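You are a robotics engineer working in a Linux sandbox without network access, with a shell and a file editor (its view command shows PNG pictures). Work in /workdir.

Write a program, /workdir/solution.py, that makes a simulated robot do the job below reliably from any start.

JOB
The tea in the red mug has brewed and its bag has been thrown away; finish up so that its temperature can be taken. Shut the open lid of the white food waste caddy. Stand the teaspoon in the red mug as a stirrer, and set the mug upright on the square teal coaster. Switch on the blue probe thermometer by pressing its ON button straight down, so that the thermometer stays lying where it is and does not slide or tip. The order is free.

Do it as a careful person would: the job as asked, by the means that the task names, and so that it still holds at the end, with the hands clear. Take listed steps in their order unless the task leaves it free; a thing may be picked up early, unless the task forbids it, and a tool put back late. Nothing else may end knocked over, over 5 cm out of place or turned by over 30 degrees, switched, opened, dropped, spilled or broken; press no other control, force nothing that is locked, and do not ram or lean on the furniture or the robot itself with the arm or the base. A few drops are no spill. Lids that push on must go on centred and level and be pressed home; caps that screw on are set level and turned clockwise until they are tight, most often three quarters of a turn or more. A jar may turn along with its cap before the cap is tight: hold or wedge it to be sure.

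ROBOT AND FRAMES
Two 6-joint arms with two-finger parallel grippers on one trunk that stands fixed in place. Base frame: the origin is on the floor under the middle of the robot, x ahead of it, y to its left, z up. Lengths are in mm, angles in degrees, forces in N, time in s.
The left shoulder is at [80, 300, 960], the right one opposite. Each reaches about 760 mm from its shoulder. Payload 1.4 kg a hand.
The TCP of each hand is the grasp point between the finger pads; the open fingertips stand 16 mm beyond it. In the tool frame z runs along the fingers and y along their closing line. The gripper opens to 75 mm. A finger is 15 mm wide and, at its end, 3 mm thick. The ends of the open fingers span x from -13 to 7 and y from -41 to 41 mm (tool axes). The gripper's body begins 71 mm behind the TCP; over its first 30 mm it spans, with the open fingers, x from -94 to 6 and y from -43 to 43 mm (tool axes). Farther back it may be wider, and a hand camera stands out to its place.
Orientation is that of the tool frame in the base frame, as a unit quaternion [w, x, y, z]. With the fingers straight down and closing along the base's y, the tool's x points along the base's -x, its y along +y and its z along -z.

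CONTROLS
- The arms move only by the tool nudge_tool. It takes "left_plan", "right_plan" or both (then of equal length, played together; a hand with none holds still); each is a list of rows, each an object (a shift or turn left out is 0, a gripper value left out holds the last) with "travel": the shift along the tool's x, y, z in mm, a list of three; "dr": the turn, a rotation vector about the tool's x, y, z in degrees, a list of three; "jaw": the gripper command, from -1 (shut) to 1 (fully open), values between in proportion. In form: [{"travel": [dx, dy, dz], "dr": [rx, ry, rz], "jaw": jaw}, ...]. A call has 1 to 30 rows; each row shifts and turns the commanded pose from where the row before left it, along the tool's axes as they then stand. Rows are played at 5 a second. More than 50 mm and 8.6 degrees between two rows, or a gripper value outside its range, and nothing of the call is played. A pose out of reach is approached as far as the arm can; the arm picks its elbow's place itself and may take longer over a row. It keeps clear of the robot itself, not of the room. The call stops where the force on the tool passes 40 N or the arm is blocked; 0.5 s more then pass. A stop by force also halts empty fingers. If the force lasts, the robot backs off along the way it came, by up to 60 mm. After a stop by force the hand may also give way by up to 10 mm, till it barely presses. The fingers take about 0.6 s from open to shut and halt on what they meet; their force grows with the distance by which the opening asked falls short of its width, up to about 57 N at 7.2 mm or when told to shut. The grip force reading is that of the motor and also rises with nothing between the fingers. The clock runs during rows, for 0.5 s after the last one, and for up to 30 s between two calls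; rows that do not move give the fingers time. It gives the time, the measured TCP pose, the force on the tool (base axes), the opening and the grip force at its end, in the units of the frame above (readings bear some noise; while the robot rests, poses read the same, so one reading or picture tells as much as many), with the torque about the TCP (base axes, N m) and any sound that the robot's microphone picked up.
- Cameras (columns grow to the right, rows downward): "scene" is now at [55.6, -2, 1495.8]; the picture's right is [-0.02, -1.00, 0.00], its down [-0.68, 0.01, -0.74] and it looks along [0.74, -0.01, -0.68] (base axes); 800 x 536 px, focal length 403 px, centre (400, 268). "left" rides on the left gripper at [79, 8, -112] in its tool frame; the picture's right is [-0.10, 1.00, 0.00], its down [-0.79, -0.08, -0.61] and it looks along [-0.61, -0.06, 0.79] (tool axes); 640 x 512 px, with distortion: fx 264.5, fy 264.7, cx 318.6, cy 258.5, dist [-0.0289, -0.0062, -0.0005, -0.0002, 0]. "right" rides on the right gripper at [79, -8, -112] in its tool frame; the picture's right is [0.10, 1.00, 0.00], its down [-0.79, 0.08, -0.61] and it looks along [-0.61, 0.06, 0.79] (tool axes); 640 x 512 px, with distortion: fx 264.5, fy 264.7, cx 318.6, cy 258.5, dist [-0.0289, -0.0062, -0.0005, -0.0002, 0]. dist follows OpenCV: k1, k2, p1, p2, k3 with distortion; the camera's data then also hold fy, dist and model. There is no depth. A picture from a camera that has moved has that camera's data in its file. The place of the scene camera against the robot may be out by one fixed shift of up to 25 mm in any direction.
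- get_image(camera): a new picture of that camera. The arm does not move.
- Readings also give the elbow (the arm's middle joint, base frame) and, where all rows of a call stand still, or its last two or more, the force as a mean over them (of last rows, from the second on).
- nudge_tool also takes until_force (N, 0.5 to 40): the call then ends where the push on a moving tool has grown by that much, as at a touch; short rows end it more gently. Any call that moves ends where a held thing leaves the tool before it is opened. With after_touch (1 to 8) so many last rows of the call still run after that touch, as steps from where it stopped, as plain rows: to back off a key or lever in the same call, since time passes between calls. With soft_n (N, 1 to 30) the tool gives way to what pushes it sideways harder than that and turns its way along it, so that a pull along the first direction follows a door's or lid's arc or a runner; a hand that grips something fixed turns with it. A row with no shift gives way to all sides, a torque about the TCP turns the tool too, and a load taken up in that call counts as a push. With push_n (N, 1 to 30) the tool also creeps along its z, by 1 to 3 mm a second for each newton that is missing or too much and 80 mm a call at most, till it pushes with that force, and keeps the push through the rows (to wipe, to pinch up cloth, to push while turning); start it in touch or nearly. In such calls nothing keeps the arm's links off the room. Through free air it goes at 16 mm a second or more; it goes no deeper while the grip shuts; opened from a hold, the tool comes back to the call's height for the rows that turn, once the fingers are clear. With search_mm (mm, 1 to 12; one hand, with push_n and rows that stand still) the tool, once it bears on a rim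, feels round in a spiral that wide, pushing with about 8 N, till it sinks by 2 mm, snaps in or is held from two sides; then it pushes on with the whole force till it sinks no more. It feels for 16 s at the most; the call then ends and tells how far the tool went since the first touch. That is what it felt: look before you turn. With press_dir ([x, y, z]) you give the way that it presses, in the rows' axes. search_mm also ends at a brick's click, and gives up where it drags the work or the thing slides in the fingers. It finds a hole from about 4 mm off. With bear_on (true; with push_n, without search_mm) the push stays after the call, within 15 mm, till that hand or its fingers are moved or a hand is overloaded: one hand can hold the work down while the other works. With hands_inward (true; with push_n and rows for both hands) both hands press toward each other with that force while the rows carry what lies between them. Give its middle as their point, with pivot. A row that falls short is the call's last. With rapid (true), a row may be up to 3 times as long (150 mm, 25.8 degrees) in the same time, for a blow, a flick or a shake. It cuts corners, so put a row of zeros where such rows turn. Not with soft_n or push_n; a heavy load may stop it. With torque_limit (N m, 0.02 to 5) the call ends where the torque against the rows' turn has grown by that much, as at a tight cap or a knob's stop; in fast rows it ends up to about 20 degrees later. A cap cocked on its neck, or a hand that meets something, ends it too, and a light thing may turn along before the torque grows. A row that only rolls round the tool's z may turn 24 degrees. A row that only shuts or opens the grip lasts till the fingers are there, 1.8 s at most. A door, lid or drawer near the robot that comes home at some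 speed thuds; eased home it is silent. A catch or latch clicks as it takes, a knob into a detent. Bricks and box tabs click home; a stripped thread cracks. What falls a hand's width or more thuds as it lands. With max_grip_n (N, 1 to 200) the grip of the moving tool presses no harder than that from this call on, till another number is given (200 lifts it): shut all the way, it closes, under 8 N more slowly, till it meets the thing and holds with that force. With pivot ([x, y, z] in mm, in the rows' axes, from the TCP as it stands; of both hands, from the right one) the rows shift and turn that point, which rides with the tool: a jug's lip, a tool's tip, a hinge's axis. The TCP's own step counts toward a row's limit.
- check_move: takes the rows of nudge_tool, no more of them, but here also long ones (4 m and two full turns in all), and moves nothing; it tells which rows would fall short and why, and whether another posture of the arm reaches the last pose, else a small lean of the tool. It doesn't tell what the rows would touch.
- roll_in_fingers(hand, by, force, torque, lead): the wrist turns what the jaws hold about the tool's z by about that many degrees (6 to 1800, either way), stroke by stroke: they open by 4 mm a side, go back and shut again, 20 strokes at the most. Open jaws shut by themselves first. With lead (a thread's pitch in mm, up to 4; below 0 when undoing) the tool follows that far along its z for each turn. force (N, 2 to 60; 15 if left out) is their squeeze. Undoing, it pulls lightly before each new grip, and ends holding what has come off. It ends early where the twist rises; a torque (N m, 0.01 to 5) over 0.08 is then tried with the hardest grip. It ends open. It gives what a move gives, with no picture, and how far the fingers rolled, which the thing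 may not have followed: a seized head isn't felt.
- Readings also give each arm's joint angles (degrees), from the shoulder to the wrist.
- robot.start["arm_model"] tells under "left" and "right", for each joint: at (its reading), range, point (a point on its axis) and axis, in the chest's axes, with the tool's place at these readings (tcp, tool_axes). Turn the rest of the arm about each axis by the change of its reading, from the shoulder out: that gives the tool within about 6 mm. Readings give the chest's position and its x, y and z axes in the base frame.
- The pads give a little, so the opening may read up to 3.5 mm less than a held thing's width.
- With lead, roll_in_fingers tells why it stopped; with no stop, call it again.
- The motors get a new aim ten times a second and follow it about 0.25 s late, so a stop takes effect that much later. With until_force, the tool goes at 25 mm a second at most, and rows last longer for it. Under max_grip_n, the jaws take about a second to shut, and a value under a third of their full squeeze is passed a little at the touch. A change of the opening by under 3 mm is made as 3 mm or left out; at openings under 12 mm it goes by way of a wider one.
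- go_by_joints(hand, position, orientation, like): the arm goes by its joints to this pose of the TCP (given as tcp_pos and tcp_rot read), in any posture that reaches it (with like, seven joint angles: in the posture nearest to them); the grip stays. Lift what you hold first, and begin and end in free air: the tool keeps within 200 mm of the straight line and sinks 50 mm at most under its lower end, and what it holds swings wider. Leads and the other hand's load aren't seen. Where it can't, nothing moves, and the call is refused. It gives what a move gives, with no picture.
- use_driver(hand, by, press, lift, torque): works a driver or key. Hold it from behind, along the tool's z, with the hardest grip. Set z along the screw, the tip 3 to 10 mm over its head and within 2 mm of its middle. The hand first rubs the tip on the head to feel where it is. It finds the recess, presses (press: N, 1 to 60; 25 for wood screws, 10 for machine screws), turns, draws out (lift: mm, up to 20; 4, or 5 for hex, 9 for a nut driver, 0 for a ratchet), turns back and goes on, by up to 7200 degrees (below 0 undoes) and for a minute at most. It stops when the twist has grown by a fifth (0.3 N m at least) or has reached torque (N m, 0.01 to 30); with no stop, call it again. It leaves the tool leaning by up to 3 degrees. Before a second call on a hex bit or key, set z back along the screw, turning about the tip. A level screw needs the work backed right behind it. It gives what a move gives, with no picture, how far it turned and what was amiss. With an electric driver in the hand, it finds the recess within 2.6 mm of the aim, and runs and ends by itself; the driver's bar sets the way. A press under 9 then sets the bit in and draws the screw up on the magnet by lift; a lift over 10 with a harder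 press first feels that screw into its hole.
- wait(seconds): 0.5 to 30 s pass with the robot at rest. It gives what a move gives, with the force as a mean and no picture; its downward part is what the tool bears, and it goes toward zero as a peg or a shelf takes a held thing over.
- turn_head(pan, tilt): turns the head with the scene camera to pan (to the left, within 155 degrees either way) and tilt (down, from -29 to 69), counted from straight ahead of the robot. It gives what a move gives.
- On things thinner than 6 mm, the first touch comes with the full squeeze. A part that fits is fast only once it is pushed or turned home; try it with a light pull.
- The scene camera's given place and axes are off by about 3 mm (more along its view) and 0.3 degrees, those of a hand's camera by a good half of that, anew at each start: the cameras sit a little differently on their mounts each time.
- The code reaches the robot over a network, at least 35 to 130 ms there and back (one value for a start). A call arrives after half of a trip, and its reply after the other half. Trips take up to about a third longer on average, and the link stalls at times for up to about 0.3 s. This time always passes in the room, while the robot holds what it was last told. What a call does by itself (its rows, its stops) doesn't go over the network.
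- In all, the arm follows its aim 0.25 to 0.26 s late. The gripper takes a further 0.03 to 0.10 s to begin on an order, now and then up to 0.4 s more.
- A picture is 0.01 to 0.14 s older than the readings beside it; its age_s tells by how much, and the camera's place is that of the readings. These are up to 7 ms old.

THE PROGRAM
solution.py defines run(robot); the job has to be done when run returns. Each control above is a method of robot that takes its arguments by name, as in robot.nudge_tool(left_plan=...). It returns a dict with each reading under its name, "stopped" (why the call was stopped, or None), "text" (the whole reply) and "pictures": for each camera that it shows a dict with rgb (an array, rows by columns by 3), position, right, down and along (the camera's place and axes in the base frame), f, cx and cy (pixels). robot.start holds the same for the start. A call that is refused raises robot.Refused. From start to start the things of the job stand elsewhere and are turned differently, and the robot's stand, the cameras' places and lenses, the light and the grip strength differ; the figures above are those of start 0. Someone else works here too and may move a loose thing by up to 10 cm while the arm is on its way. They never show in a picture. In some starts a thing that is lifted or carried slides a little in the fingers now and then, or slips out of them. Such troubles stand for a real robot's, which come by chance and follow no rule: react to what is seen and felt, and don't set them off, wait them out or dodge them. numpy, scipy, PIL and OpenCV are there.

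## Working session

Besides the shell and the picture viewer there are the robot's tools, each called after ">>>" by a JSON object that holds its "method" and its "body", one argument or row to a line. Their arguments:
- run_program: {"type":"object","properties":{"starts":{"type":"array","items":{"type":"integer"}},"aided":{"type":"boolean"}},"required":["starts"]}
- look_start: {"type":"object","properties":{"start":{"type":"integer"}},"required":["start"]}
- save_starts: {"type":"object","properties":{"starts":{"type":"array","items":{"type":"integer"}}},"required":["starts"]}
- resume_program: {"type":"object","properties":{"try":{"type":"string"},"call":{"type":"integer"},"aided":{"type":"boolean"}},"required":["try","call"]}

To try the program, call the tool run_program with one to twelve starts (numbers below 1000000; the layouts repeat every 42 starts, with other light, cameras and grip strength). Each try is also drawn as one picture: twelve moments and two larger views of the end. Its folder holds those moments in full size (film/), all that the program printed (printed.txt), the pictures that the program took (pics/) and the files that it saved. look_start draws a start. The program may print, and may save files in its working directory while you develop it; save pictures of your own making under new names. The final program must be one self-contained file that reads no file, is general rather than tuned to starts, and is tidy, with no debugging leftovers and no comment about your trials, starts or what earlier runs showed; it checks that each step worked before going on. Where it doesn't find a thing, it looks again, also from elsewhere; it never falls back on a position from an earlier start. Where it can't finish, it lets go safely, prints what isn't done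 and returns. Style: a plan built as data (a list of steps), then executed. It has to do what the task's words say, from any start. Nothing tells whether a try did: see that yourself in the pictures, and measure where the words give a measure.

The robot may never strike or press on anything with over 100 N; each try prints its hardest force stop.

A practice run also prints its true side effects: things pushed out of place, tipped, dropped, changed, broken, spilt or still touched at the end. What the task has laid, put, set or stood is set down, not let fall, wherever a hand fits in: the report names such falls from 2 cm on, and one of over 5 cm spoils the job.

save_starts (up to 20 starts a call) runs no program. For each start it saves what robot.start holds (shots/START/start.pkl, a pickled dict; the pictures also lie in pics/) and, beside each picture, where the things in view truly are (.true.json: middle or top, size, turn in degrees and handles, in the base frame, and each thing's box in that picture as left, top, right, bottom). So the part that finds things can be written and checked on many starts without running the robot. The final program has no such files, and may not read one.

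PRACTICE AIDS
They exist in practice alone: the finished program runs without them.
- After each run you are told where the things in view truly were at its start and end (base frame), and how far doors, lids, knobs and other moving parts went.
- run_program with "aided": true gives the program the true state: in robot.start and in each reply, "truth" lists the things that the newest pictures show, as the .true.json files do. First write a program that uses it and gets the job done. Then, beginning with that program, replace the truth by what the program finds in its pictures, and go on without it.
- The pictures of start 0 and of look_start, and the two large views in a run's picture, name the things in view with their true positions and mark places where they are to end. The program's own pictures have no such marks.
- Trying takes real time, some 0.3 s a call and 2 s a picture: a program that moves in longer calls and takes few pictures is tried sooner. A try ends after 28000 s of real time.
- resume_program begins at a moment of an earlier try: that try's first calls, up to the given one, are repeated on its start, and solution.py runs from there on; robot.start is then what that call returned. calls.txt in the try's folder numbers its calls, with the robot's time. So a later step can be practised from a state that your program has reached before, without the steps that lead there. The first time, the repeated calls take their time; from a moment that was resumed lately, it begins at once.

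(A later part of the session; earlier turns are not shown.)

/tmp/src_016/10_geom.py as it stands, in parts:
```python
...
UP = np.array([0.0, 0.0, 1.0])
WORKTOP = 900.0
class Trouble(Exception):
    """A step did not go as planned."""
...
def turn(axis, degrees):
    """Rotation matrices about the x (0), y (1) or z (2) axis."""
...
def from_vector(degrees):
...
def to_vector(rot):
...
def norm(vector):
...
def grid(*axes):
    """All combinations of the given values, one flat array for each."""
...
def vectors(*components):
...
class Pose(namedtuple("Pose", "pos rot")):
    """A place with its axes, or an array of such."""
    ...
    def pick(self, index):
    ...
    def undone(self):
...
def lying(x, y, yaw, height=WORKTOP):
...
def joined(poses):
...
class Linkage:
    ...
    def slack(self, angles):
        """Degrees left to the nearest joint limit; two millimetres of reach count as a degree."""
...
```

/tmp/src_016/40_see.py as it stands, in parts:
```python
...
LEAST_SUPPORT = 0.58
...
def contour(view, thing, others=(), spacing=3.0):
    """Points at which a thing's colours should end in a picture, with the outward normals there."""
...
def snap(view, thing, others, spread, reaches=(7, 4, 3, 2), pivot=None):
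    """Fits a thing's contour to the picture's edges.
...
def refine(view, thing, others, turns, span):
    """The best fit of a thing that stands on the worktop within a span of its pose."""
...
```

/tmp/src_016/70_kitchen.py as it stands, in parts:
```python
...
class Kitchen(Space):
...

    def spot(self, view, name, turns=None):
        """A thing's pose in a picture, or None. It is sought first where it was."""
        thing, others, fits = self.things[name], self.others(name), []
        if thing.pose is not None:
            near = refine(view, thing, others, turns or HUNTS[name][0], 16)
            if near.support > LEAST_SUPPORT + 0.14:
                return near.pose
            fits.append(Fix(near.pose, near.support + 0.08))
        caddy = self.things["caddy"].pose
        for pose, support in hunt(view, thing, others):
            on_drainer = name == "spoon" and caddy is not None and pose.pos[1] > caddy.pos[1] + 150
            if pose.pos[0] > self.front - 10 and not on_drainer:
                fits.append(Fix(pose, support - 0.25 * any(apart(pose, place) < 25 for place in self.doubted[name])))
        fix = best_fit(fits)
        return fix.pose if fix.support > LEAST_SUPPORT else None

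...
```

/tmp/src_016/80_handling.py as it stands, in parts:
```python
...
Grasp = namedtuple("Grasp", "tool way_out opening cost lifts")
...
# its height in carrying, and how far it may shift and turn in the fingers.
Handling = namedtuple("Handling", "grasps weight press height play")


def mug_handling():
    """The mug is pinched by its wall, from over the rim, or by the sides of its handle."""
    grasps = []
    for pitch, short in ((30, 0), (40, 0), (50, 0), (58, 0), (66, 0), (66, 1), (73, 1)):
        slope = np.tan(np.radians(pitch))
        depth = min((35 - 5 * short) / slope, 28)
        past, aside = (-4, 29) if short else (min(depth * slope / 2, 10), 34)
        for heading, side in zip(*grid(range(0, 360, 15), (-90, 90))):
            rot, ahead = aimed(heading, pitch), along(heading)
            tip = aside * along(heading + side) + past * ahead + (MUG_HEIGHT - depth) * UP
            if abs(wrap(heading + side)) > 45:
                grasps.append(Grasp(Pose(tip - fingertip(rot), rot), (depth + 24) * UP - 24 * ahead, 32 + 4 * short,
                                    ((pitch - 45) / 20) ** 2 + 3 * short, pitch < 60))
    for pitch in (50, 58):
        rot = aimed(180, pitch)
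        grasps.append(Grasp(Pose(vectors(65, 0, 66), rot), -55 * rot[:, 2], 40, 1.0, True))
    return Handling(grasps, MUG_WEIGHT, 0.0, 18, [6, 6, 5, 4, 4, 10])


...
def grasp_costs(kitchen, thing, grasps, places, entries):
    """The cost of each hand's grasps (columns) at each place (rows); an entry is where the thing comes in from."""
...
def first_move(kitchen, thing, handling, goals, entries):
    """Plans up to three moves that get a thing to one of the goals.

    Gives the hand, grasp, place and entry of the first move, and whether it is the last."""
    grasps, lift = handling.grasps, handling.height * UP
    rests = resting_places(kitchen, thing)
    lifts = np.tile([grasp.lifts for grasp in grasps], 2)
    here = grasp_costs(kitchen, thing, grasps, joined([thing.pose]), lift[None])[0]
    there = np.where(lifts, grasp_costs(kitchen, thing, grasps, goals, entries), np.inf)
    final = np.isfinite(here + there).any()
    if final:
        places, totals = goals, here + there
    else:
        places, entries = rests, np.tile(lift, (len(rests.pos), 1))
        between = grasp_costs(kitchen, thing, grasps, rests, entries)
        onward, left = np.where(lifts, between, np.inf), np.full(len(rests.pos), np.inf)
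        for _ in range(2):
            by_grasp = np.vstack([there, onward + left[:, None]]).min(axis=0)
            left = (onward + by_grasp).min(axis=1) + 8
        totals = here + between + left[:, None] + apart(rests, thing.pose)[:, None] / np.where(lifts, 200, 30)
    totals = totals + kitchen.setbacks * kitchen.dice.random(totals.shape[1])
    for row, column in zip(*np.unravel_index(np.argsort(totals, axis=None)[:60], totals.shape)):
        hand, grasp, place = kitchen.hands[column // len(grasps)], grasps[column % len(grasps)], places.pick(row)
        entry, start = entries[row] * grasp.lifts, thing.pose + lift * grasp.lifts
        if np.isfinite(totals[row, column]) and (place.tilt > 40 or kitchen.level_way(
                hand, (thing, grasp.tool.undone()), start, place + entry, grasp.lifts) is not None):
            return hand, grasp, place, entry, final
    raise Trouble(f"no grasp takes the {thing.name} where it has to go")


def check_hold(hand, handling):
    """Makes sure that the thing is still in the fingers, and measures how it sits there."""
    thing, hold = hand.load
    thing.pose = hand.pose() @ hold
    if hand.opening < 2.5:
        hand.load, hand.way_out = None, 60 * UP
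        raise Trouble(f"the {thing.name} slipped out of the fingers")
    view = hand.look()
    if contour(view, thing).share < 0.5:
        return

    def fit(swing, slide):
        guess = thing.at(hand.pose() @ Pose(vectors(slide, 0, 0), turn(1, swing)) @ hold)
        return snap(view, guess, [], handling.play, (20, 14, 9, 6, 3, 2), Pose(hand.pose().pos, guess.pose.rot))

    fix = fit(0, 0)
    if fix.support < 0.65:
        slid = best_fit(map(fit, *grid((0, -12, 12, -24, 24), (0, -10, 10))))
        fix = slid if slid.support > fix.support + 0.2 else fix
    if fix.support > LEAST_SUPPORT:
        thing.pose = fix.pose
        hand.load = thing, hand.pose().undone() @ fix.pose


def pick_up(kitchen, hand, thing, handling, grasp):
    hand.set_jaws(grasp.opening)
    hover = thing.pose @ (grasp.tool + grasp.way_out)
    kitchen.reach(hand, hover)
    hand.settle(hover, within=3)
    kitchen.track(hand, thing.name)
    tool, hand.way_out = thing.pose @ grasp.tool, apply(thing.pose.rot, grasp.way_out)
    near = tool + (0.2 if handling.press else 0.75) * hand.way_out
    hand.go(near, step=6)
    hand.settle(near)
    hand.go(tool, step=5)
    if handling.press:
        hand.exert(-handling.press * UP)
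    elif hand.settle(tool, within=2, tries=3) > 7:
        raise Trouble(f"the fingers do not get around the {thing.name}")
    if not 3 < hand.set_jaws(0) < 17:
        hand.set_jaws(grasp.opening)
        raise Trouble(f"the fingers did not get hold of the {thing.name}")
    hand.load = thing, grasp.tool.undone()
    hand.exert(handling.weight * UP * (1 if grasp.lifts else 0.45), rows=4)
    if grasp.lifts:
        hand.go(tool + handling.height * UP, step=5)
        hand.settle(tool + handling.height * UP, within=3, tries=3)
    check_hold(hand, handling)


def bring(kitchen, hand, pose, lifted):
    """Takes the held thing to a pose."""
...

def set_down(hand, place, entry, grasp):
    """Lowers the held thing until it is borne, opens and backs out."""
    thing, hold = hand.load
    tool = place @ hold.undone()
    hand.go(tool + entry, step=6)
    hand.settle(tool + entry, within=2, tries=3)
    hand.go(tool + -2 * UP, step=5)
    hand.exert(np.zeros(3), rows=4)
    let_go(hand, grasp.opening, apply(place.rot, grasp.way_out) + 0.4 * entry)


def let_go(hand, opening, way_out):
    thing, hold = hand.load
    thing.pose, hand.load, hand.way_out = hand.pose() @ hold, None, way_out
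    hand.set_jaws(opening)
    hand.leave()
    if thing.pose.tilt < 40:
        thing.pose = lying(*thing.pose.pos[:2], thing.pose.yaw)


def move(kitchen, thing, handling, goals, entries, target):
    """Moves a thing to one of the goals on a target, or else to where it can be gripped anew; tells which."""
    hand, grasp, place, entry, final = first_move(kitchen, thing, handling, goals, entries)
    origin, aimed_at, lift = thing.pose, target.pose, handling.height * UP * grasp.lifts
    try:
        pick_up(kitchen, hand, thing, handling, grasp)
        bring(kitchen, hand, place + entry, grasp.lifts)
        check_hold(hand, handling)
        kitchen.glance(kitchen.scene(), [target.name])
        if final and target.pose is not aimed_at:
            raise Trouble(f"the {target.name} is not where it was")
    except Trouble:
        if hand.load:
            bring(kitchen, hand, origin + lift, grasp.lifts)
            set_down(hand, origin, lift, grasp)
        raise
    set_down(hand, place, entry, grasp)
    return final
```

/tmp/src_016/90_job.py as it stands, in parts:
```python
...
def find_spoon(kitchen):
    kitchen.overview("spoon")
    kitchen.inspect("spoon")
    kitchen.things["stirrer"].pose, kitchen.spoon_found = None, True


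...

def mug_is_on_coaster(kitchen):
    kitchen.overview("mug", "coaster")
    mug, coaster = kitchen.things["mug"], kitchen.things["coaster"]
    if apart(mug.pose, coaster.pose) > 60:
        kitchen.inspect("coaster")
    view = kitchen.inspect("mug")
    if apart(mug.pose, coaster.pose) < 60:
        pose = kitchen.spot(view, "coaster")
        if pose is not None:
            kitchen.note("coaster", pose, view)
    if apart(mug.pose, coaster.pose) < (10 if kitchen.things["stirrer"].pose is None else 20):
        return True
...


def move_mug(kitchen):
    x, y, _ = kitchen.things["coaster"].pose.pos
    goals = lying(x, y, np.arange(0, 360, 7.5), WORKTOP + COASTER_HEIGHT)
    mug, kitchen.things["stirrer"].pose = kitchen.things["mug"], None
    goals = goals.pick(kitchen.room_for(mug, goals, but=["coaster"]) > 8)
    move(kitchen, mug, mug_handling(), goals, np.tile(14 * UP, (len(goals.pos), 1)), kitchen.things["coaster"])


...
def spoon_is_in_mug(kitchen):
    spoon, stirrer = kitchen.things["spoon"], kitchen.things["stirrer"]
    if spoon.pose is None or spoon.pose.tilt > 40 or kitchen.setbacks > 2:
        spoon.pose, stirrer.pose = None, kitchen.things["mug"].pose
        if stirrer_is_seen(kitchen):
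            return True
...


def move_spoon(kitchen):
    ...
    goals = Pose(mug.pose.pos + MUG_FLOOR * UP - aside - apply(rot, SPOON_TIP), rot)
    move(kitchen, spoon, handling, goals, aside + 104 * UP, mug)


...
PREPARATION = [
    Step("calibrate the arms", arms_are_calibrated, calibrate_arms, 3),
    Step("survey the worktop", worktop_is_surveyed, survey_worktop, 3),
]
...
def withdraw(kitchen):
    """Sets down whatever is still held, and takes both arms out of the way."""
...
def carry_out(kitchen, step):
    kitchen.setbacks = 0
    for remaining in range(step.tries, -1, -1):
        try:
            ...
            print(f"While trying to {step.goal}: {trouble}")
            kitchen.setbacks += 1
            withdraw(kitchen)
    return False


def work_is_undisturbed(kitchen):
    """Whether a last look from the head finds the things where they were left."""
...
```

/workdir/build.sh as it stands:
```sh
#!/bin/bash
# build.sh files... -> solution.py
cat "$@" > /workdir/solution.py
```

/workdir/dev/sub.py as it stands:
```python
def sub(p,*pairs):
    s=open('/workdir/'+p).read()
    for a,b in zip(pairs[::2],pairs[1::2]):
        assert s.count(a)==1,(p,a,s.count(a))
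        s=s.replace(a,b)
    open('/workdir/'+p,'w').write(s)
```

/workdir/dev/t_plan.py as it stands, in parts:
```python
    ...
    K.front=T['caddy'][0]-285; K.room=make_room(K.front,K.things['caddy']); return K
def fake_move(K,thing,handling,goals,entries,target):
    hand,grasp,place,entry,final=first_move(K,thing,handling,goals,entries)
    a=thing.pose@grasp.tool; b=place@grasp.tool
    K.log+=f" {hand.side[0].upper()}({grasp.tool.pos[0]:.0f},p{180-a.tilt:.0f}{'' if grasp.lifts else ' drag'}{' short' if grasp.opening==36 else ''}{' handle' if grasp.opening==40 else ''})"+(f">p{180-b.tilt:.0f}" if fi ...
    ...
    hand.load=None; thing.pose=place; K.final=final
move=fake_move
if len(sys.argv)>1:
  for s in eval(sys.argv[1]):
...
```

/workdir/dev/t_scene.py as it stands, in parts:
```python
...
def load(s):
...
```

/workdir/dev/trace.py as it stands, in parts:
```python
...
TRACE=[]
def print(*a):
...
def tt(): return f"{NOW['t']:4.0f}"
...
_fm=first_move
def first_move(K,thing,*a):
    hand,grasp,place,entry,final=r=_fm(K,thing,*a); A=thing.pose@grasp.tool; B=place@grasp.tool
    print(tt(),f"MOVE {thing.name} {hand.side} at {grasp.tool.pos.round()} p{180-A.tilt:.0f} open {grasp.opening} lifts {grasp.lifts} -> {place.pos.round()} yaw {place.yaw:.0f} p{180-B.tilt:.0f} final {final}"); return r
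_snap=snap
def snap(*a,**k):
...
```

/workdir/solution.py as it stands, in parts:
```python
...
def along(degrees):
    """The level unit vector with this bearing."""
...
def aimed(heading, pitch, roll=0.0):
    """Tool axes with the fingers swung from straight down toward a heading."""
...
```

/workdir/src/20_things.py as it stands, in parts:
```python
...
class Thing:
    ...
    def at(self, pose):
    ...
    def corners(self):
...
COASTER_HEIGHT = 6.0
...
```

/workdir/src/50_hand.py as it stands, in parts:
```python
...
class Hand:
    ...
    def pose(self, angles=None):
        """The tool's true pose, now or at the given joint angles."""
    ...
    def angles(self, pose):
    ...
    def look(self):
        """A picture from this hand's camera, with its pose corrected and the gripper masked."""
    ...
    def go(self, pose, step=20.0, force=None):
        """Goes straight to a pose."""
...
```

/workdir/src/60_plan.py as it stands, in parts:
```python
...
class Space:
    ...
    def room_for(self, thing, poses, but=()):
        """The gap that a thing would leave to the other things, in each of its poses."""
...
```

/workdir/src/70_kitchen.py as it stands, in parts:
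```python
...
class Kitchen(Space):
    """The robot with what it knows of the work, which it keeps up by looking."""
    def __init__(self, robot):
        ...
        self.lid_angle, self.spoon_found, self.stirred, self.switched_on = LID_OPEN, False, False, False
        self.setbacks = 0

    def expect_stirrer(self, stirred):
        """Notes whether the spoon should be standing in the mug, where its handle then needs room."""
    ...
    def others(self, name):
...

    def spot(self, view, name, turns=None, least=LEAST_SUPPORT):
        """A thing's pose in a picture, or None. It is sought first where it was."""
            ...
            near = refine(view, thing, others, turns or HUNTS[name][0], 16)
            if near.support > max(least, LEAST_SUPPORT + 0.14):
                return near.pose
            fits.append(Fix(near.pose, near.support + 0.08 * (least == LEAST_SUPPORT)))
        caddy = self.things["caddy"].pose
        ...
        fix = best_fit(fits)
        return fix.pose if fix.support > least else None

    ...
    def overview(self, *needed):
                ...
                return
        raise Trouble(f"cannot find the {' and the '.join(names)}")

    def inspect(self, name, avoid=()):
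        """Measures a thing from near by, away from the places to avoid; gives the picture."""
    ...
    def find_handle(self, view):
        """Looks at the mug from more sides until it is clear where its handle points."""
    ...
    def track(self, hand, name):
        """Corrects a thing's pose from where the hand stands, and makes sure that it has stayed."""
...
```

```bash
cd /workdir && cat > /tmp/e.py <<'E'
exec(open('/workdir/dev/sub.py').read())
sub('src/70_kitchen.py',', turns=None, least=LEAST_SUPPORT):',', turns=None):',
'near.support > max(least, LEAST_SUPPORT + 0.14):','near.support > LEAST_SUPPORT + 0.14:',
' + 0.08 * (least == LEAST_SUPPORT)))',' + 0.08))','fix.support > least else None','fix.support > LEAST_SUPPORT else None',
'''                return
        raise Trouble(f"cannot find''','''                return
        self.doubted.update({name: [] for name in names})
        raise Trouble(f"cannot find''')
s=open('/workdir/src/80_handling.py').read()
a=s.index('def check_hold'); b=s.index('def pick_up')
s=s[:a]+'''def check_hold(hand, handling):
    """Makes sure that the thing is still in the fingers, and measures how it sits there."""
    thing, hold = hand.load
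    thing.pose = hand.pose() @ hold
    if hand.opening < 2.5:
        hand.slipped = True
        raise Trouble(f"the {thing.name} slipped out of the fingers")
    view = hand.look()
    if contour(view, thing).share < 0.5:
        return

    def fit(swing, slide, reaches=(20, 14, 9, 6, 3, 2)):
        guess = thing.at(hand.pose() @ Pose(vectors(slide, 0, 0), turn(1, swing)) @ hold)
        return snap(view, guess, [], handling.play, reaches, Pose(hand.pose().pos, guess.pose.rot))

    def merit(fix):
        return fix.support - (norm(fix.pose.pos - thing.pose.pos) + norm(to_vector(fix.pose.rot @ thing.pose.rot.T))) / 130

    fix = max(fit(0, 0, (6, 4, 3, 2)), *map(fit, *grid((0, -12, 12, -24, 24), (0, -10, 10))), key=merit)
    if fix.support > LEAST_SUPPORT:
        thing.pose = fix.pose
        hand.load = thing, hand.pose().undone() @ fix.pose


def allow_for_slide(hand, grasp, places):
    """Makes up for the thing's turn in the fingers only so far as the arm then still reaches the places."""
    thing, hold = hand.load
    slide = to_vector(grasp.tool.rot @ hold.rot)
    holds = [Pose(hold.pos, grasp.tool.rot.T @ from_vector(share * slide)) for share in (1, 0.75, 0.5, 0.25, 0)]
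    hand.load = thing, max(holds, key=lambda one: min(0.0, *hand.linkage.slack(hand.angles(places @ one.undone()))))


'''+s[b:]
open('/workdir/src/80_handling.py','w').write(s)
sub('src/80_handling.py','''    thing.pose, hand.load, hand.way_out = hand.pose() @ hold, None, way_out
''','''    thing.pose, hand.load, hand.slipped, hand.way_out = hand.pose() @ hold, None, False, way_out
''',
'''    try:
        pick_up(kitchen, hand, thing, handling, grasp)
        bring(kitchen, hand, place + entry, grasp.lifts)
        check_hold(hand, handling)
''','''    try:
        pick_up(kitchen, hand, thing, handling, grasp)
        allow_for_slide(hand, grasp, joined([hand.pose() @ grasp.tool.undone(), place + entry]))
        bring(kitchen, hand, place + entry, grasp.lifts)
        check_hold(hand, handling)
''',
'''        if hand.load:
            bring(''','''        if hand.load and not hand.slipped:
            bring(''',
'''    thing, hold = hand.load
    tool = place @ hold.undone()
''','''    allow_for_slide(hand, grasp, joined([place, place + entry]))
    tool = place @ hand.load[1].undone()
''')
sub('src/90_job.py','''    kitchen.inspect("spoon")
    kitchen.things["stirrer"].pose, kitchen.spoon_found = None, True
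''','''    view, spoon = kitchen.inspect("spoon"), kitchen.things["spoon"]
    if refine(view, spoon, kitchen.others("spoon"), (0,), 4).support < 0.84 - 0.04 * kitchen.setbacks:
        kitchen.doubted["spoon"].append(spoon.pose)
        spoon.pose = None
        raise Trouble("what looked like the spoon does not from near by")
    kitchen.expect_stirrer(False)
    kitchen.spoon_found = True
''',
'''def mug_is_on_coaster(kitchen):''','''def shortfall(kitchen):
    """How far short of the coaster's middle the mug may stand; setbacks make it more."""
    return 16 if kitchen.stirred else min(5 * kitchen.setbacks, 15)


def mug_is_on_coaster(kitchen):''',
'''< (10 if kitchen.things["stirrer"].pose is None else 20):''','''< 10 + shortfall(kitchen):''',
'''    x, y, _ = kitchen.things["coaster"].pose.pos
    goals = lying(x, y, np.arange(0, 360, 7.5), WORKTOP + COASTER_HEIGHT)
    mug, kitchen.things["stirrer"].pose = kitchen.things["mug"], None
    goals = goals.pick(kitchen.room_for(mug, goals, but=["coaster"]) > 8)
    move(kitchen, mug, mug_handling(), goals, np.tile(14 * UP, (len(goals.pos), 1)), kitchen.things["coaster"])
''','''    mug, coaster = kitchen.things["mug"], kitchen.things["coaster"]
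    x, y, _ = coaster.pose.pos
    goals = lying(x - shortfall(kitchen), y, np.arange(0, 360, 7.5), WORKTOP + COASTER_HEIGHT)
    goals = goals.pick(kitchen.room_for(mug, goals, but=["coaster"]) > 8)
    move(kitchen, mug, mug_handling(), goals, np.tile(16 * UP, (len(goals.pos), 1)), coaster)
''',
'''    spoon, stirrer = kitchen.things["spoon"], kitchen.things["stirrer"]
    if spoon.pose is None or spoon.pose.tilt > 40 or kitchen.setbacks > 2:
        spoon.pose, stirrer.pose = None, kitchen.things["mug"].pose
''','''    spoon = kitchen.things["spoon"]
    if spoon.pose is None or spoon.pose.tilt > 40 or kitchen.setbacks > 2:
        kitchen.expect_stirrer(True)
''',
'''                if hand.load:
                    lowest = hand.load[0].at(hand.pose() @ hand.load[1]).corners()[:, 2].min()
                    hand.go(hand.pose() + (WORKTOP - lowest) * UP, step=5, force=np.zeros(3))
                    let_go''','''                if hand.load and not hand.slipped:
                    lowest = hand.load[0].at(hand.pose() @ hand.load[1]).corners()[:, 2].min()
                    hand.go(hand.pose() + (WORKTOP - lowest) * UP, step=5, force=np.zeros(3))
                if hand.load:
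                    let_go''')
E
python /tmp/e.py; grep -n "stirrer" src/*.py
```

```text
src/40_see.py:212:def stirrer_support(view, spoon, mug):
src/70_kitchen.py:33:    def expect_stirrer(self, stirred):
src/90_job.py:46:    kitchen.expect_stirrer(False)
src/90_job.py:162:def stirrer_is_seen(kitchen):
src/90_job.py:169:        if pose is not None and stirrer_support(view, kitchen.things["spoon"], pose) > 0.55:
src/90_job.py:178:        kitchen.expect_stirrer(True)
src/90_job.py:179:        if stirrer_is_seen(kitchen):
```

```bash
cd /workdir && cat > /tmp/e.py <<'E'
exec(open('/workdir/dev/sub.py').read())
sub('src/70_kitchen.py','        self.setbacks = 0\n','        self.setbacks, self.shortfall = 0, 0\n')
sub('src/80_handling.py','''Handling = namedtuple("Handling", "grasps weight press height play")
''','''Handling = namedtuple("Handling", "grasps weight press height play")
# The entry leads from the place to where the thing comes in from. A final move ends at a goal.
Move = namedtuple("Move", "hand grasp place entry final")
''',
'''    """Plans up to three moves that get a thing to one of the goals.

    Gives the hand, grasp, place and entry of the first move, and whether it is the last."""
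''','''    """Plans up to three moves that get a thing to one of the goals; gives the first of them, or None."""
''',
'''            return hand, grasp, place, entry, final
    raise Trouble(f"no grasp takes the {thing.name} where it has to go")
''','''            return Move(hand, grasp, place, entry, final)
    return None
''',
'''def move(kitchen, thing, handling, goals, entries, target):
    """Moves a thing to one of the goals on a target, or else to where it can be gripped anew; tells which."""
    hand, grasp, place, entry, final = first_move(kitchen, thing, handling, goals, entries)
''','''def make_move(kitchen, thing, handling, move, target):
    """Takes a thing to its place. If something goes wrong on the way, it is put back."""
    if move is None:
        raise Trouble(f"no grasp takes the {thing.name} where it has to go")
    hand, grasp, place, entry, final = move
''',
'''    set_down(hand, place, entry, grasp)
    return final
''','''    set_down(hand, place, entry, grasp)
''')
sub('src/90_job.py','''def shortfall(kitchen):
    """How far short of the coaster's middle the mug may stand; setbacks make it more."""
    return 16 if kitchen.stirred else min(5 * kitchen.setbacks, 15)


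''','',
'''< 10 + shortfall(kitchen):''','''< min(10 + kitchen.shortfall + 3 * kitchen.setbacks + 10 * kitchen.stirred, 24):''',
'''    mug, coaster = kitchen.things["mug"], kitchen.things["coaster"]
    x, y, _ = coaster.pose.pos
    goals = lying(x - shortfall(kitchen), y, np.arange(0, 360, 7.5), WORKTOP + COASTER_HEIGHT)
    goals = goals.pick(kitchen.room_for(mug, goals, but=["coaster"]) > 8)
    move(kitchen, mug, mug_handling(), goals, np.tile(16 * UP, (len(goals.pos), 1)), coaster)
''','''    """Sets the mug on the coaster's middle, or a little short of it if the arms reach no farther."""
    mug, coaster, handling = kitchen.things["mug"], kitchen.things["coaster"], mug_handling()
    x, y, _ = coaster.pose.pos
    for shortfall in (0, 8, 16):
        goals = lying(x - shortfall, y, np.arange(0, 360, 7.5), WORKTOP + COASTER_HEIGHT)
        goals = goals.pick(kitchen.room_for(mug, goals, but=["coaster"]) > 8)
        move = first_move(kitchen, mug, handling, goals, np.tile(16 * UP, (len(goals.pos), 1)))
        if move:
            kitchen.shortfall = shortfall
            break
    make_move(kitchen, mug, handling, move, coaster)
''',
'''    move(kitchen, spoon, handling, goals, aside + 104 * UP, mug)''','''    make_move(kitchen, spoon, handling, first_move(kitchen, spoon, handling, goals, aside + 104 * UP), mug)''',
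'''    kitchen.setbacks = 0
    for remaining''','''    """Takes a step until its check holds. It gives up early on a trouble that keeps coming back."""
    kitchen.setbacks, troubles = 0, []
    for remaining''',
'''            kitchen.setbacks += 1
            withdraw(kitchen)
''','''            kitchen.setbacks += 1
            troubles.append(str(trouble))
            withdraw(kitchen)
            if troubles.count(troubles[-1]) == 4:
                break
''')
sub('dev/trace.py','''    hand,grasp,place,entry,final=r=_fm(K,thing,*a); A=''','''    r=_fm(K,thing,*a)
    if r is None: print(tt(),'NOPLAN',thing.name); return r
    hand,grasp,place,entry,final=r; A=''')
sub('dev/t_plan.py','''def fake_move(K,thing,handling,goals,entries,target):
    hand,grasp,place,entry,final=first_move(K,thing,handling,goals,entries)
''','''def fake_move(K,thing,handling,move,target):
    if move is None: raise Trouble('x')
    hand,grasp,place,entry,final=move
    if final and thing.name=='mug' and K.shortfall: K.log+=f' SHORT{K.shortfall}'
''','\nmove=fake_move','\nmake_move=fake_move')
E
python /tmp/e.py
cat > dev/x_handle.py <<'E'
def _run(robot):
    K=Kitchen(robot); [carry_out(K,s) for s in PREPARATION]
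    H=mug_handling(); mug=K.things['mug']
    K.find_handle(K.inspect('mug'))
    for pitch,tip in [(58,None),(66,(44,71)),(58,(45,68)),(52,(45,21)),(44,(46,22)),(58,(45,19))]:
        rot=aimed(180,pitch)
        pos=vectors(65,0,66) if tip is None else vectors(tip[0],0,tip[1])-16*rot[:,2]
        g=Grasp(Pose(pos,rot),-50*rot[:,2],40,1.0,True)
        c=grasp_costs(K,mug,[g],joined([mug.pose]),18*UP[None])[0]
        _b.print('GRASP',pitch,tip,c)
        if not np.isfinite(c).any(): continue
        hand=K.hands[c.argmin()]; o=mug.pose
        try:
            pick_up(K,hand,mug,H,g); _b.print(TRACE[-1])
            hand.go(hand.pose()+40*along(o.yaw),step=10); robot.wait(seconds=10); check_hold(hand,H); _b.print(TRACE[-1])
            allow_for_slide(hand,g,joined([o,o+18*UP]))
            bring(K,hand,o+18*UP,True); check_hold(hand,H); _b.print(TRACE[-1])
            set_down(hand,lying(*o.pos[:2],o.yaw),18*UP,g)
            K.track(hand,'mug'); _b.print(TRACE[-1])
        except Trouble as e:
            _b.print('Trouble',e); withdraw(K); K.find_handle(K.inspect('mug'))
    withdraw(K)
E
./build.sh src/*.py dev/common.py dev/trace.py dev/x_handle.py; python -c "import ast;ast.parse(open('solution.py').read())"
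```

```text
(no output)
```

>>> {"method": "run_program", "body": {
  "starts": [0,18],
  "aided": true
}}

```text
start 0: the program ran to its end; ended at 123 s after 55 calls; force stops 0; side effects: none; picture: runs/017_start0/film.png
truly, at the start (base frame, mm): caddy lid middle [708.0, 200.0, 1155.0], turned to 75.0 degrees (shut 0.0, open 75.0); teaspoon middle [402.0, 82.0, 905.0], turned 111.0 degrees; mug middle [643.0, -1.0, 946.0], turned -178.0 degrees; coaster middle [537.0, -219.0, 903.0], turned 155.0 degrees; probe thermometer middle [427.0, -207.0, 908.0], turned 81.0 degrees; cleaning cloth middle [521.0, 515.0, 906.0], its own corners [[493.0, 642.0, 904.0], [458.0, 406.0, 904.0], [461.0, 405.0, 906.0], [495.0, 639.0, 906.0]], 56% lying open; food waste caddy middle [660.0, 200.0, 1008.0], turned -90.0 degrees; dishwasher door middle [430.0, 450.0, 520.0], turned to -0.0 degrees (shut 0.0, open 88.0); end cupboard door middle [409.0, -137.0, 511.0], turned to 0.0 degrees (shut 0.0, open 105.0)
truly, at the end (base frame, mm): caddy lid middle [708.0, 200.0, 1155.0], turned to 75.0 degrees (shut 0.0, open 75.0); probe thermometer button middle [412.0, -297.0, 918.0], slid to -0.0 (shut 0.0, open 3.0); teaspoon middle [402.0, 82.0, 905.0], turned 111.0 degrees; mug middle [643.0, -8.0, 946.0], turned -180.0 degrees; coaster middle [537.0, -219.0, 903.0], turned 155.0 degrees; probe thermometer middle [427.0, -207.0, 908.0], turned 81.0 degrees; cleaning cloth middle [521.0, 515.0, 906.0], its own corners [[493.0, 642.0, 904.0], [458.0, 406.0, 904.0], [461.0, 405.0, 906.0], [495.0, 639.0, 906.0]], 56% lying open
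truly, parts that move: caddy lid turns from 0 (shut) to 75 (open) degrees: 75 at the start, 75 to 75 on the way, 75 at the end; dishwasher door turns from 0 (shut) to 88 (open) degrees: -0 at the start, -0 to -0 on the way, -0 at the end; end cupboard door turns from 0 (shut) to 105 (open) degrees: 0 at the start, 0 to 0 on the way, 0 at the end; probe thermometer button slides from 0 (shut) to 3 (open) mm: -0 at the start, -0 to -0 on the way, -0 at the end
GRASP 58 None [inf inf]
GRASP 66 (44, 71) [inf inf]
GRASP 58 (45, 68) [inf inf]
GRASP 52 (45, 21) [3.4 4.2]
  92   #15 hold w 10.5 sup 0.80 shift [-1.  1. -6.] turn [ 0. -1. -2.] z 912 err [1, 4, 14] yaw -2 tilt 1/10
 105   #16 hold w 10.5 sup 0.84 shift [-1. -0. -1.] turn [-0.  0. -1.] z 912 err [1, 3, 14] yaw -3 tilt 1/11
 108   #17 hold w 10.5 sup 0.74 shift [ 2. -0. -5.] turn [-0. -1.  0.] z 918 err [0, 6, 21] yaw -2 tilt 1/18
 117   #18 track mug l sup 0.90 dz 1 moved 4 err [4, 4, 0] yaw 0 tilt 0/0
GRASP 44 (46, 22) [inf inf]
GRASP 58 (45, 19) [inf inf]

start 18: the program ran to its end; ended at 180 s after 98 calls; force stops 0; side effects: none; picture: runs/017_start18/film.png
truly, at the start (base frame, mm): caddy lid middle [708.0, 200.0, 1155.0], turned to 75.0 degrees (shut 0.0, open 75.0); probe thermometer button middle [465.0, -165.0, 918.0], slid to -0.0 (shut 0.0, open 3.0); teaspoon middle [484.0, 45.0, 905.0], turned -47.0 degrees; mug middle [616.0, -34.0, 946.0], turned -180.0 degrees; coaster middle [638.0, -213.0, 903.0], turned 90.0 degrees; probe thermometer middle [498.0, -250.0, 908.0], turned -69.0 degrees; cleaning cloth middle [521.0, 515.0, 906.0], its own corners [[493.0, 642.0, 904.0], [458.0, 406.0, 904.0], [461.0, 405.0, 906.0], [495.0, 639.0, 906.0]], 56% lying open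; food waste caddy middle [660.0, 200.0, 1008.0], turned -90.0 degrees; dishwasher door middle [430.0, 450.0, 520.0], turned to -0.0 degrees (shut 0.0, open 88.0); end cupboard door middle [409.0, -137.0, 511.0], turned to 0.0 degrees (shut 0.0, open 105.0)
truly, at the end (base frame, mm): caddy lid middle [708.0, 200.0, 1155.0], turned to 75.0 degrees (shut 0.0, open 75.0); probe thermometer button middle [465.0, -165.0, 918.0], slid to -0.0 (shut 0.0, open 3.0); teaspoon middle [484.0, 45.0, 905.0], turned -47.0 degrees; mug middle [614.0, -23.0, 946.0], turned -179.0 degrees; coaster middle [638.0, -213.0, 903.0], turned 90.0 degrees; probe thermometer middle [498.0, -250.0, 908.0], turned -69.0 degrees; cleaning cloth middle [521.0, 515.0, 906.0], its own corners [[493.0, 642.0, 904.0], [458.0, 406.0, 904.0], [461.0, 405.0, 906.0], [495.0, 639.0, 906.0]], 56% lying open
truly, parts that move: caddy lid turns from 0 (shut) to 75 (open) degrees: 75 at the start, 75 to 75 on the way, 75 at the end; probe thermometer button slides from 0 (shut) to 3 (open) mm: -0 at the start, -0 to -0 on the way, -0 at the end; dishwasher door turns from 0 (shut) to 88 (open) degrees: -0 at the start, -0 to -0 on the way, -0 at the end; end cupboard door turns from 0 (shut) to 105 (open) degrees: 0 at the start, 0 to 0 on the way, 0 at the end
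GRASP 58 None [inf inf]
GRASP 66 (44, 71) [inf  4.]
  70   #14 hold w 10.4 sup 0.79 shift [ 0. -0. -1.] turn [-1. -1. -0.] z 914 err [1, -5, 4] yaw -0 tilt 2/1
  83   #15 hold w 10.4 sup 0.78 shift [-0.  0.  0.] turn [0. 0. 0.] z 904 err [1, -5, 4] yaw -1 tilt 2/2
  86   #16 hold w 10.4 sup 0.74 shift [ 0. -0. -1.] turn [-0. -1.  0.] z 915 err [2, -6, 3] yaw -0 tilt 1/1
  97   #17 track mug r sup 0.79 dz -0 moved 0 err [2, -5, 0] yaw -1 tilt 0/0
GRASP 58 (45, 68) [inf inf]
GRASP 52 (45, 21) [inf 3.3]
 112   #19 hold w 10.3 sup 0.83 shift [-1. -0. -1.] turn [-2. -3. -1.] z 914 err [3, -7, 2] yaw -1 tilt 4/1
 125   #20 hold w 10.3 sup 0.84 shift [-1.  0.  0.] turn [0. 1. 0.] z 906 err [3, -4, 2] yaw -0 tilt 4/2
 128   #21 hold w 10.3 sup 0.78 shift [-0. -0.  0.] turn [-0.  0.  0.] z 916 err [7, -9, 3] yaw -1 tilt 0/2
 138   #22 track mug r sup 0.86 dz 0 moved 3 err [2, -5, 0] yaw -1 tilt 0/0
GRASP 44 (46, 22) [inf 2.9]
 150   #24 hold w 10.4 sup 0.88 shift [-8.  0. -3.] turn [-1.  0. -2.] z 916 err [4, -7, -1] yaw -2 tilt 1/1
 163   #25 hold w 10.4 sup 0.00 shift [0. 0. 0.] turn [0. 0. 0.] z 908 err [3, -6, 1] yaw -1 tilt 1/2
 165   #26 hold w 10.4 sup 0.00 shift [0. 0. 0.] turn [0. 0. 0.] z 916 err [4, -8, 0] yaw -1 tilt 1/1
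 175   #27 track mug r sup 0.96 dz -8 moved 7 err [10, -5, 0] yaw -1 tilt 0/0
GRASP 58 (45, 19) [inf inf]
```

```bash
cd /workdir && cat > /tmp/e.py <<'E'
exec(open('/workdir/dev/sub.py').read())
sub('src/80_handling.py','''    for pitch in (50, 58):
        rot = aimed(180, pitch)
        grasps.append(Grasp(Pose(vectors(65, 0, 66), rot), -55 * rot[:, 2], 40, 1.0, True))
''','''    for pitch, height in ((52, 66), (59, 68), (66, 71), (72, 72)):
        rot = aimed(180, pitch)
        grasps.append(Grasp(Pose(vectors(45, 0, height) - 16 * rot[:, 2], rot), -50 * rot[:, 2], 40,
                            2 + abs(pitch - 66) / 14, True))
''','''or by the sides of its handle."""''','''or along the upper bar of its handle."""''')
E
python /tmp/e.py; grep -n "grasps.append(Grasp(Pose(vectors(45" -B3 -A3 src/80_handling.py; (python dev/t_plan.py 'range(0,16)' > /tmp/o1 2>&1 & python dev/t_plan.py 'range(16,32)' > /tmp/o2 2>&1; wait); cat /tmp/o1 /tmp/o2
```

```text
26-                                    ((pitch - 45) / 20) ** 2 + 3 * short, pitch < 60))
27-    for pitch, height in ((52, 66), (59, 68), (66, 71), (72, 72)):
28-        rot = aimed(180, pitch)
29:        grasps.append(Grasp(Pose(vectors(45, 0, height) - 16 * rot[:, 2], rot), -50 * rot[:, 2], 40,
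30-                            2 + abs(pitch - 66) / 14, True))
31-    return Handling(grasps, MUG_WEIGHT, 0.0, 18, [6, 6, 5, 4, 4, 10])
32-
 0 | R(58,p52 handle)>p52 | R(-46,p20)>p70 1s
 1 | R(-21,p50)>p50 | L(-4,p20)>460,90,100 R(-46,p20)>p70 1s
 2 | R(-7,p58)>p58 | L(-7,p30)>510,30,100 R(-51,p35)>p71 1s
 3 | R(-19,p58)>p58 | L(-47,p10)>420,210,80 L(-4,p20)>460,90,100 R(-46,p20)>p70 2s
 4 | L(60,p66 handle)>605,-90,120 R(-34,p50)>p50 | R(-42,p20)>p86 2s
 5 | R(-2,p58)>p58 | L(-47,p10)>420,150,-80 L(-49,p28)>p86 1s
 6 | R(17,p66 drag)>655,-30,-20 R(19,p58)>p58 | L(-45,p10)>p92 2s
 7 | L(60,p66 handle)>605,30,140 R(-33,p58)>p58 | R(-6,p16)>470,-210,80 R(-48,p0)>p82 2s
 8 | R(-23,p58)>p58 | R(-46,p20)>p78 0s
 9 | R(-27,p50)>p50 | R(-4,p20)>460,-150,-140 R(-45,p10)>p84 1s
10 | R(20,p50)>p50 | R(-12,p41)>505,-210,-60 R(-48,p0)>p82 1s
11 | R(-15,p58)>p58 | R(-48,p0)>p90 0s
12 | R(11,p58)>p58 | R(-50,p20)>460,-90,100 R(-48,p0)>p82 1s
13 | R(-32,p50)>p50 | L(-46,p20)>460,-90,-100 R(-42,p20)>p86 1s
14 | R(-33,p58)>p58 | R(-51,p35)>p71 0s
15 | R(-11,p58)>p58 | R(-46,p20)>p70 1s
16 | L(-33,p58)>605,-30,-140 R(5,p50)>p50 | R(-47,p30)>460,30,100 R(-46,p20)>p70 2s
17 | R(-29,p58)>p58 | L(-47,p10)>420,210,80 L(-4,p20)>460,90,100 R(-46,p20)>p78 2s
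18 | R(-11,p58)>p58 | L(-47,p10)>420,210,80 L(-4,p20)>460,90,100 R(-46,p20)>p70 2s
19 | L(1,p73 drag short)>655,-30,-60 R(-33,p58)>p58 | L(-4,p40)>470,30,80 R(-50,p40)>605,-150,-40 R(-46,p20)>p78 2s
20 | R(-33,p58)>p58 | R(-44,p10)>p80 0s
21 | R(4,p50)>p50 | L(-47,p10)>420,210,80 L(-4,p20)>460,90,100 R(-46,p20)>p70 2s
22 | L(-29,p66 drag)>605,210,140 L(60,p72 handle)>p72 | L(-4,p40)>470,90,80 R(-50,p40)>470,-210,80 R(-48,p0)>p90 3s
23 | R(19,p58)>p58 | R(-10,p12)>460,-30,100 R(-44,p10)>p80 1s
24 | R(-12,p50)>p50 | R(-51,p35)>p63 1s
25 | R(-34,p58)>p58 | R(-7,p32)>460,-90,140 R(-42,p20)>p86 1s
26 | R(-23,p58)>p58 | R(-49,p28)>p78 0s
27 | R(-25,p58)>p58 | L(-47,p10)>420,210,-80 L(-48,p0)>p90 1s
28 | R(60,p66 handle)>p66 | L(-4,p20)>460,90,100 R(-46,p20)>p70 1s
29 | R(-33,p66 drag)>655,-90,-20 R(-29,p58)>p58 | L(-9,p16)>510,30,60 R(-47,p30)>555,-150,80 R(-46,p20)>p78 3s
30 | R(-7,p58)>p58 | R(-9,p16)>460,-90,-40 R(-45,p10)>p84 1s
31 | L(-7,p58)>460,-30,-80 R(-11,p58)>p58 | L(-50,p40)>460,-90,-100 R(-42,p20)>p86 2s
```

```bash
cd /workdir && ./build.sh src/*.py dev/common.py dev/trace.py && python -c "import ast;ast.parse(open('solution.py').read())"
```

```text
(no output)
```

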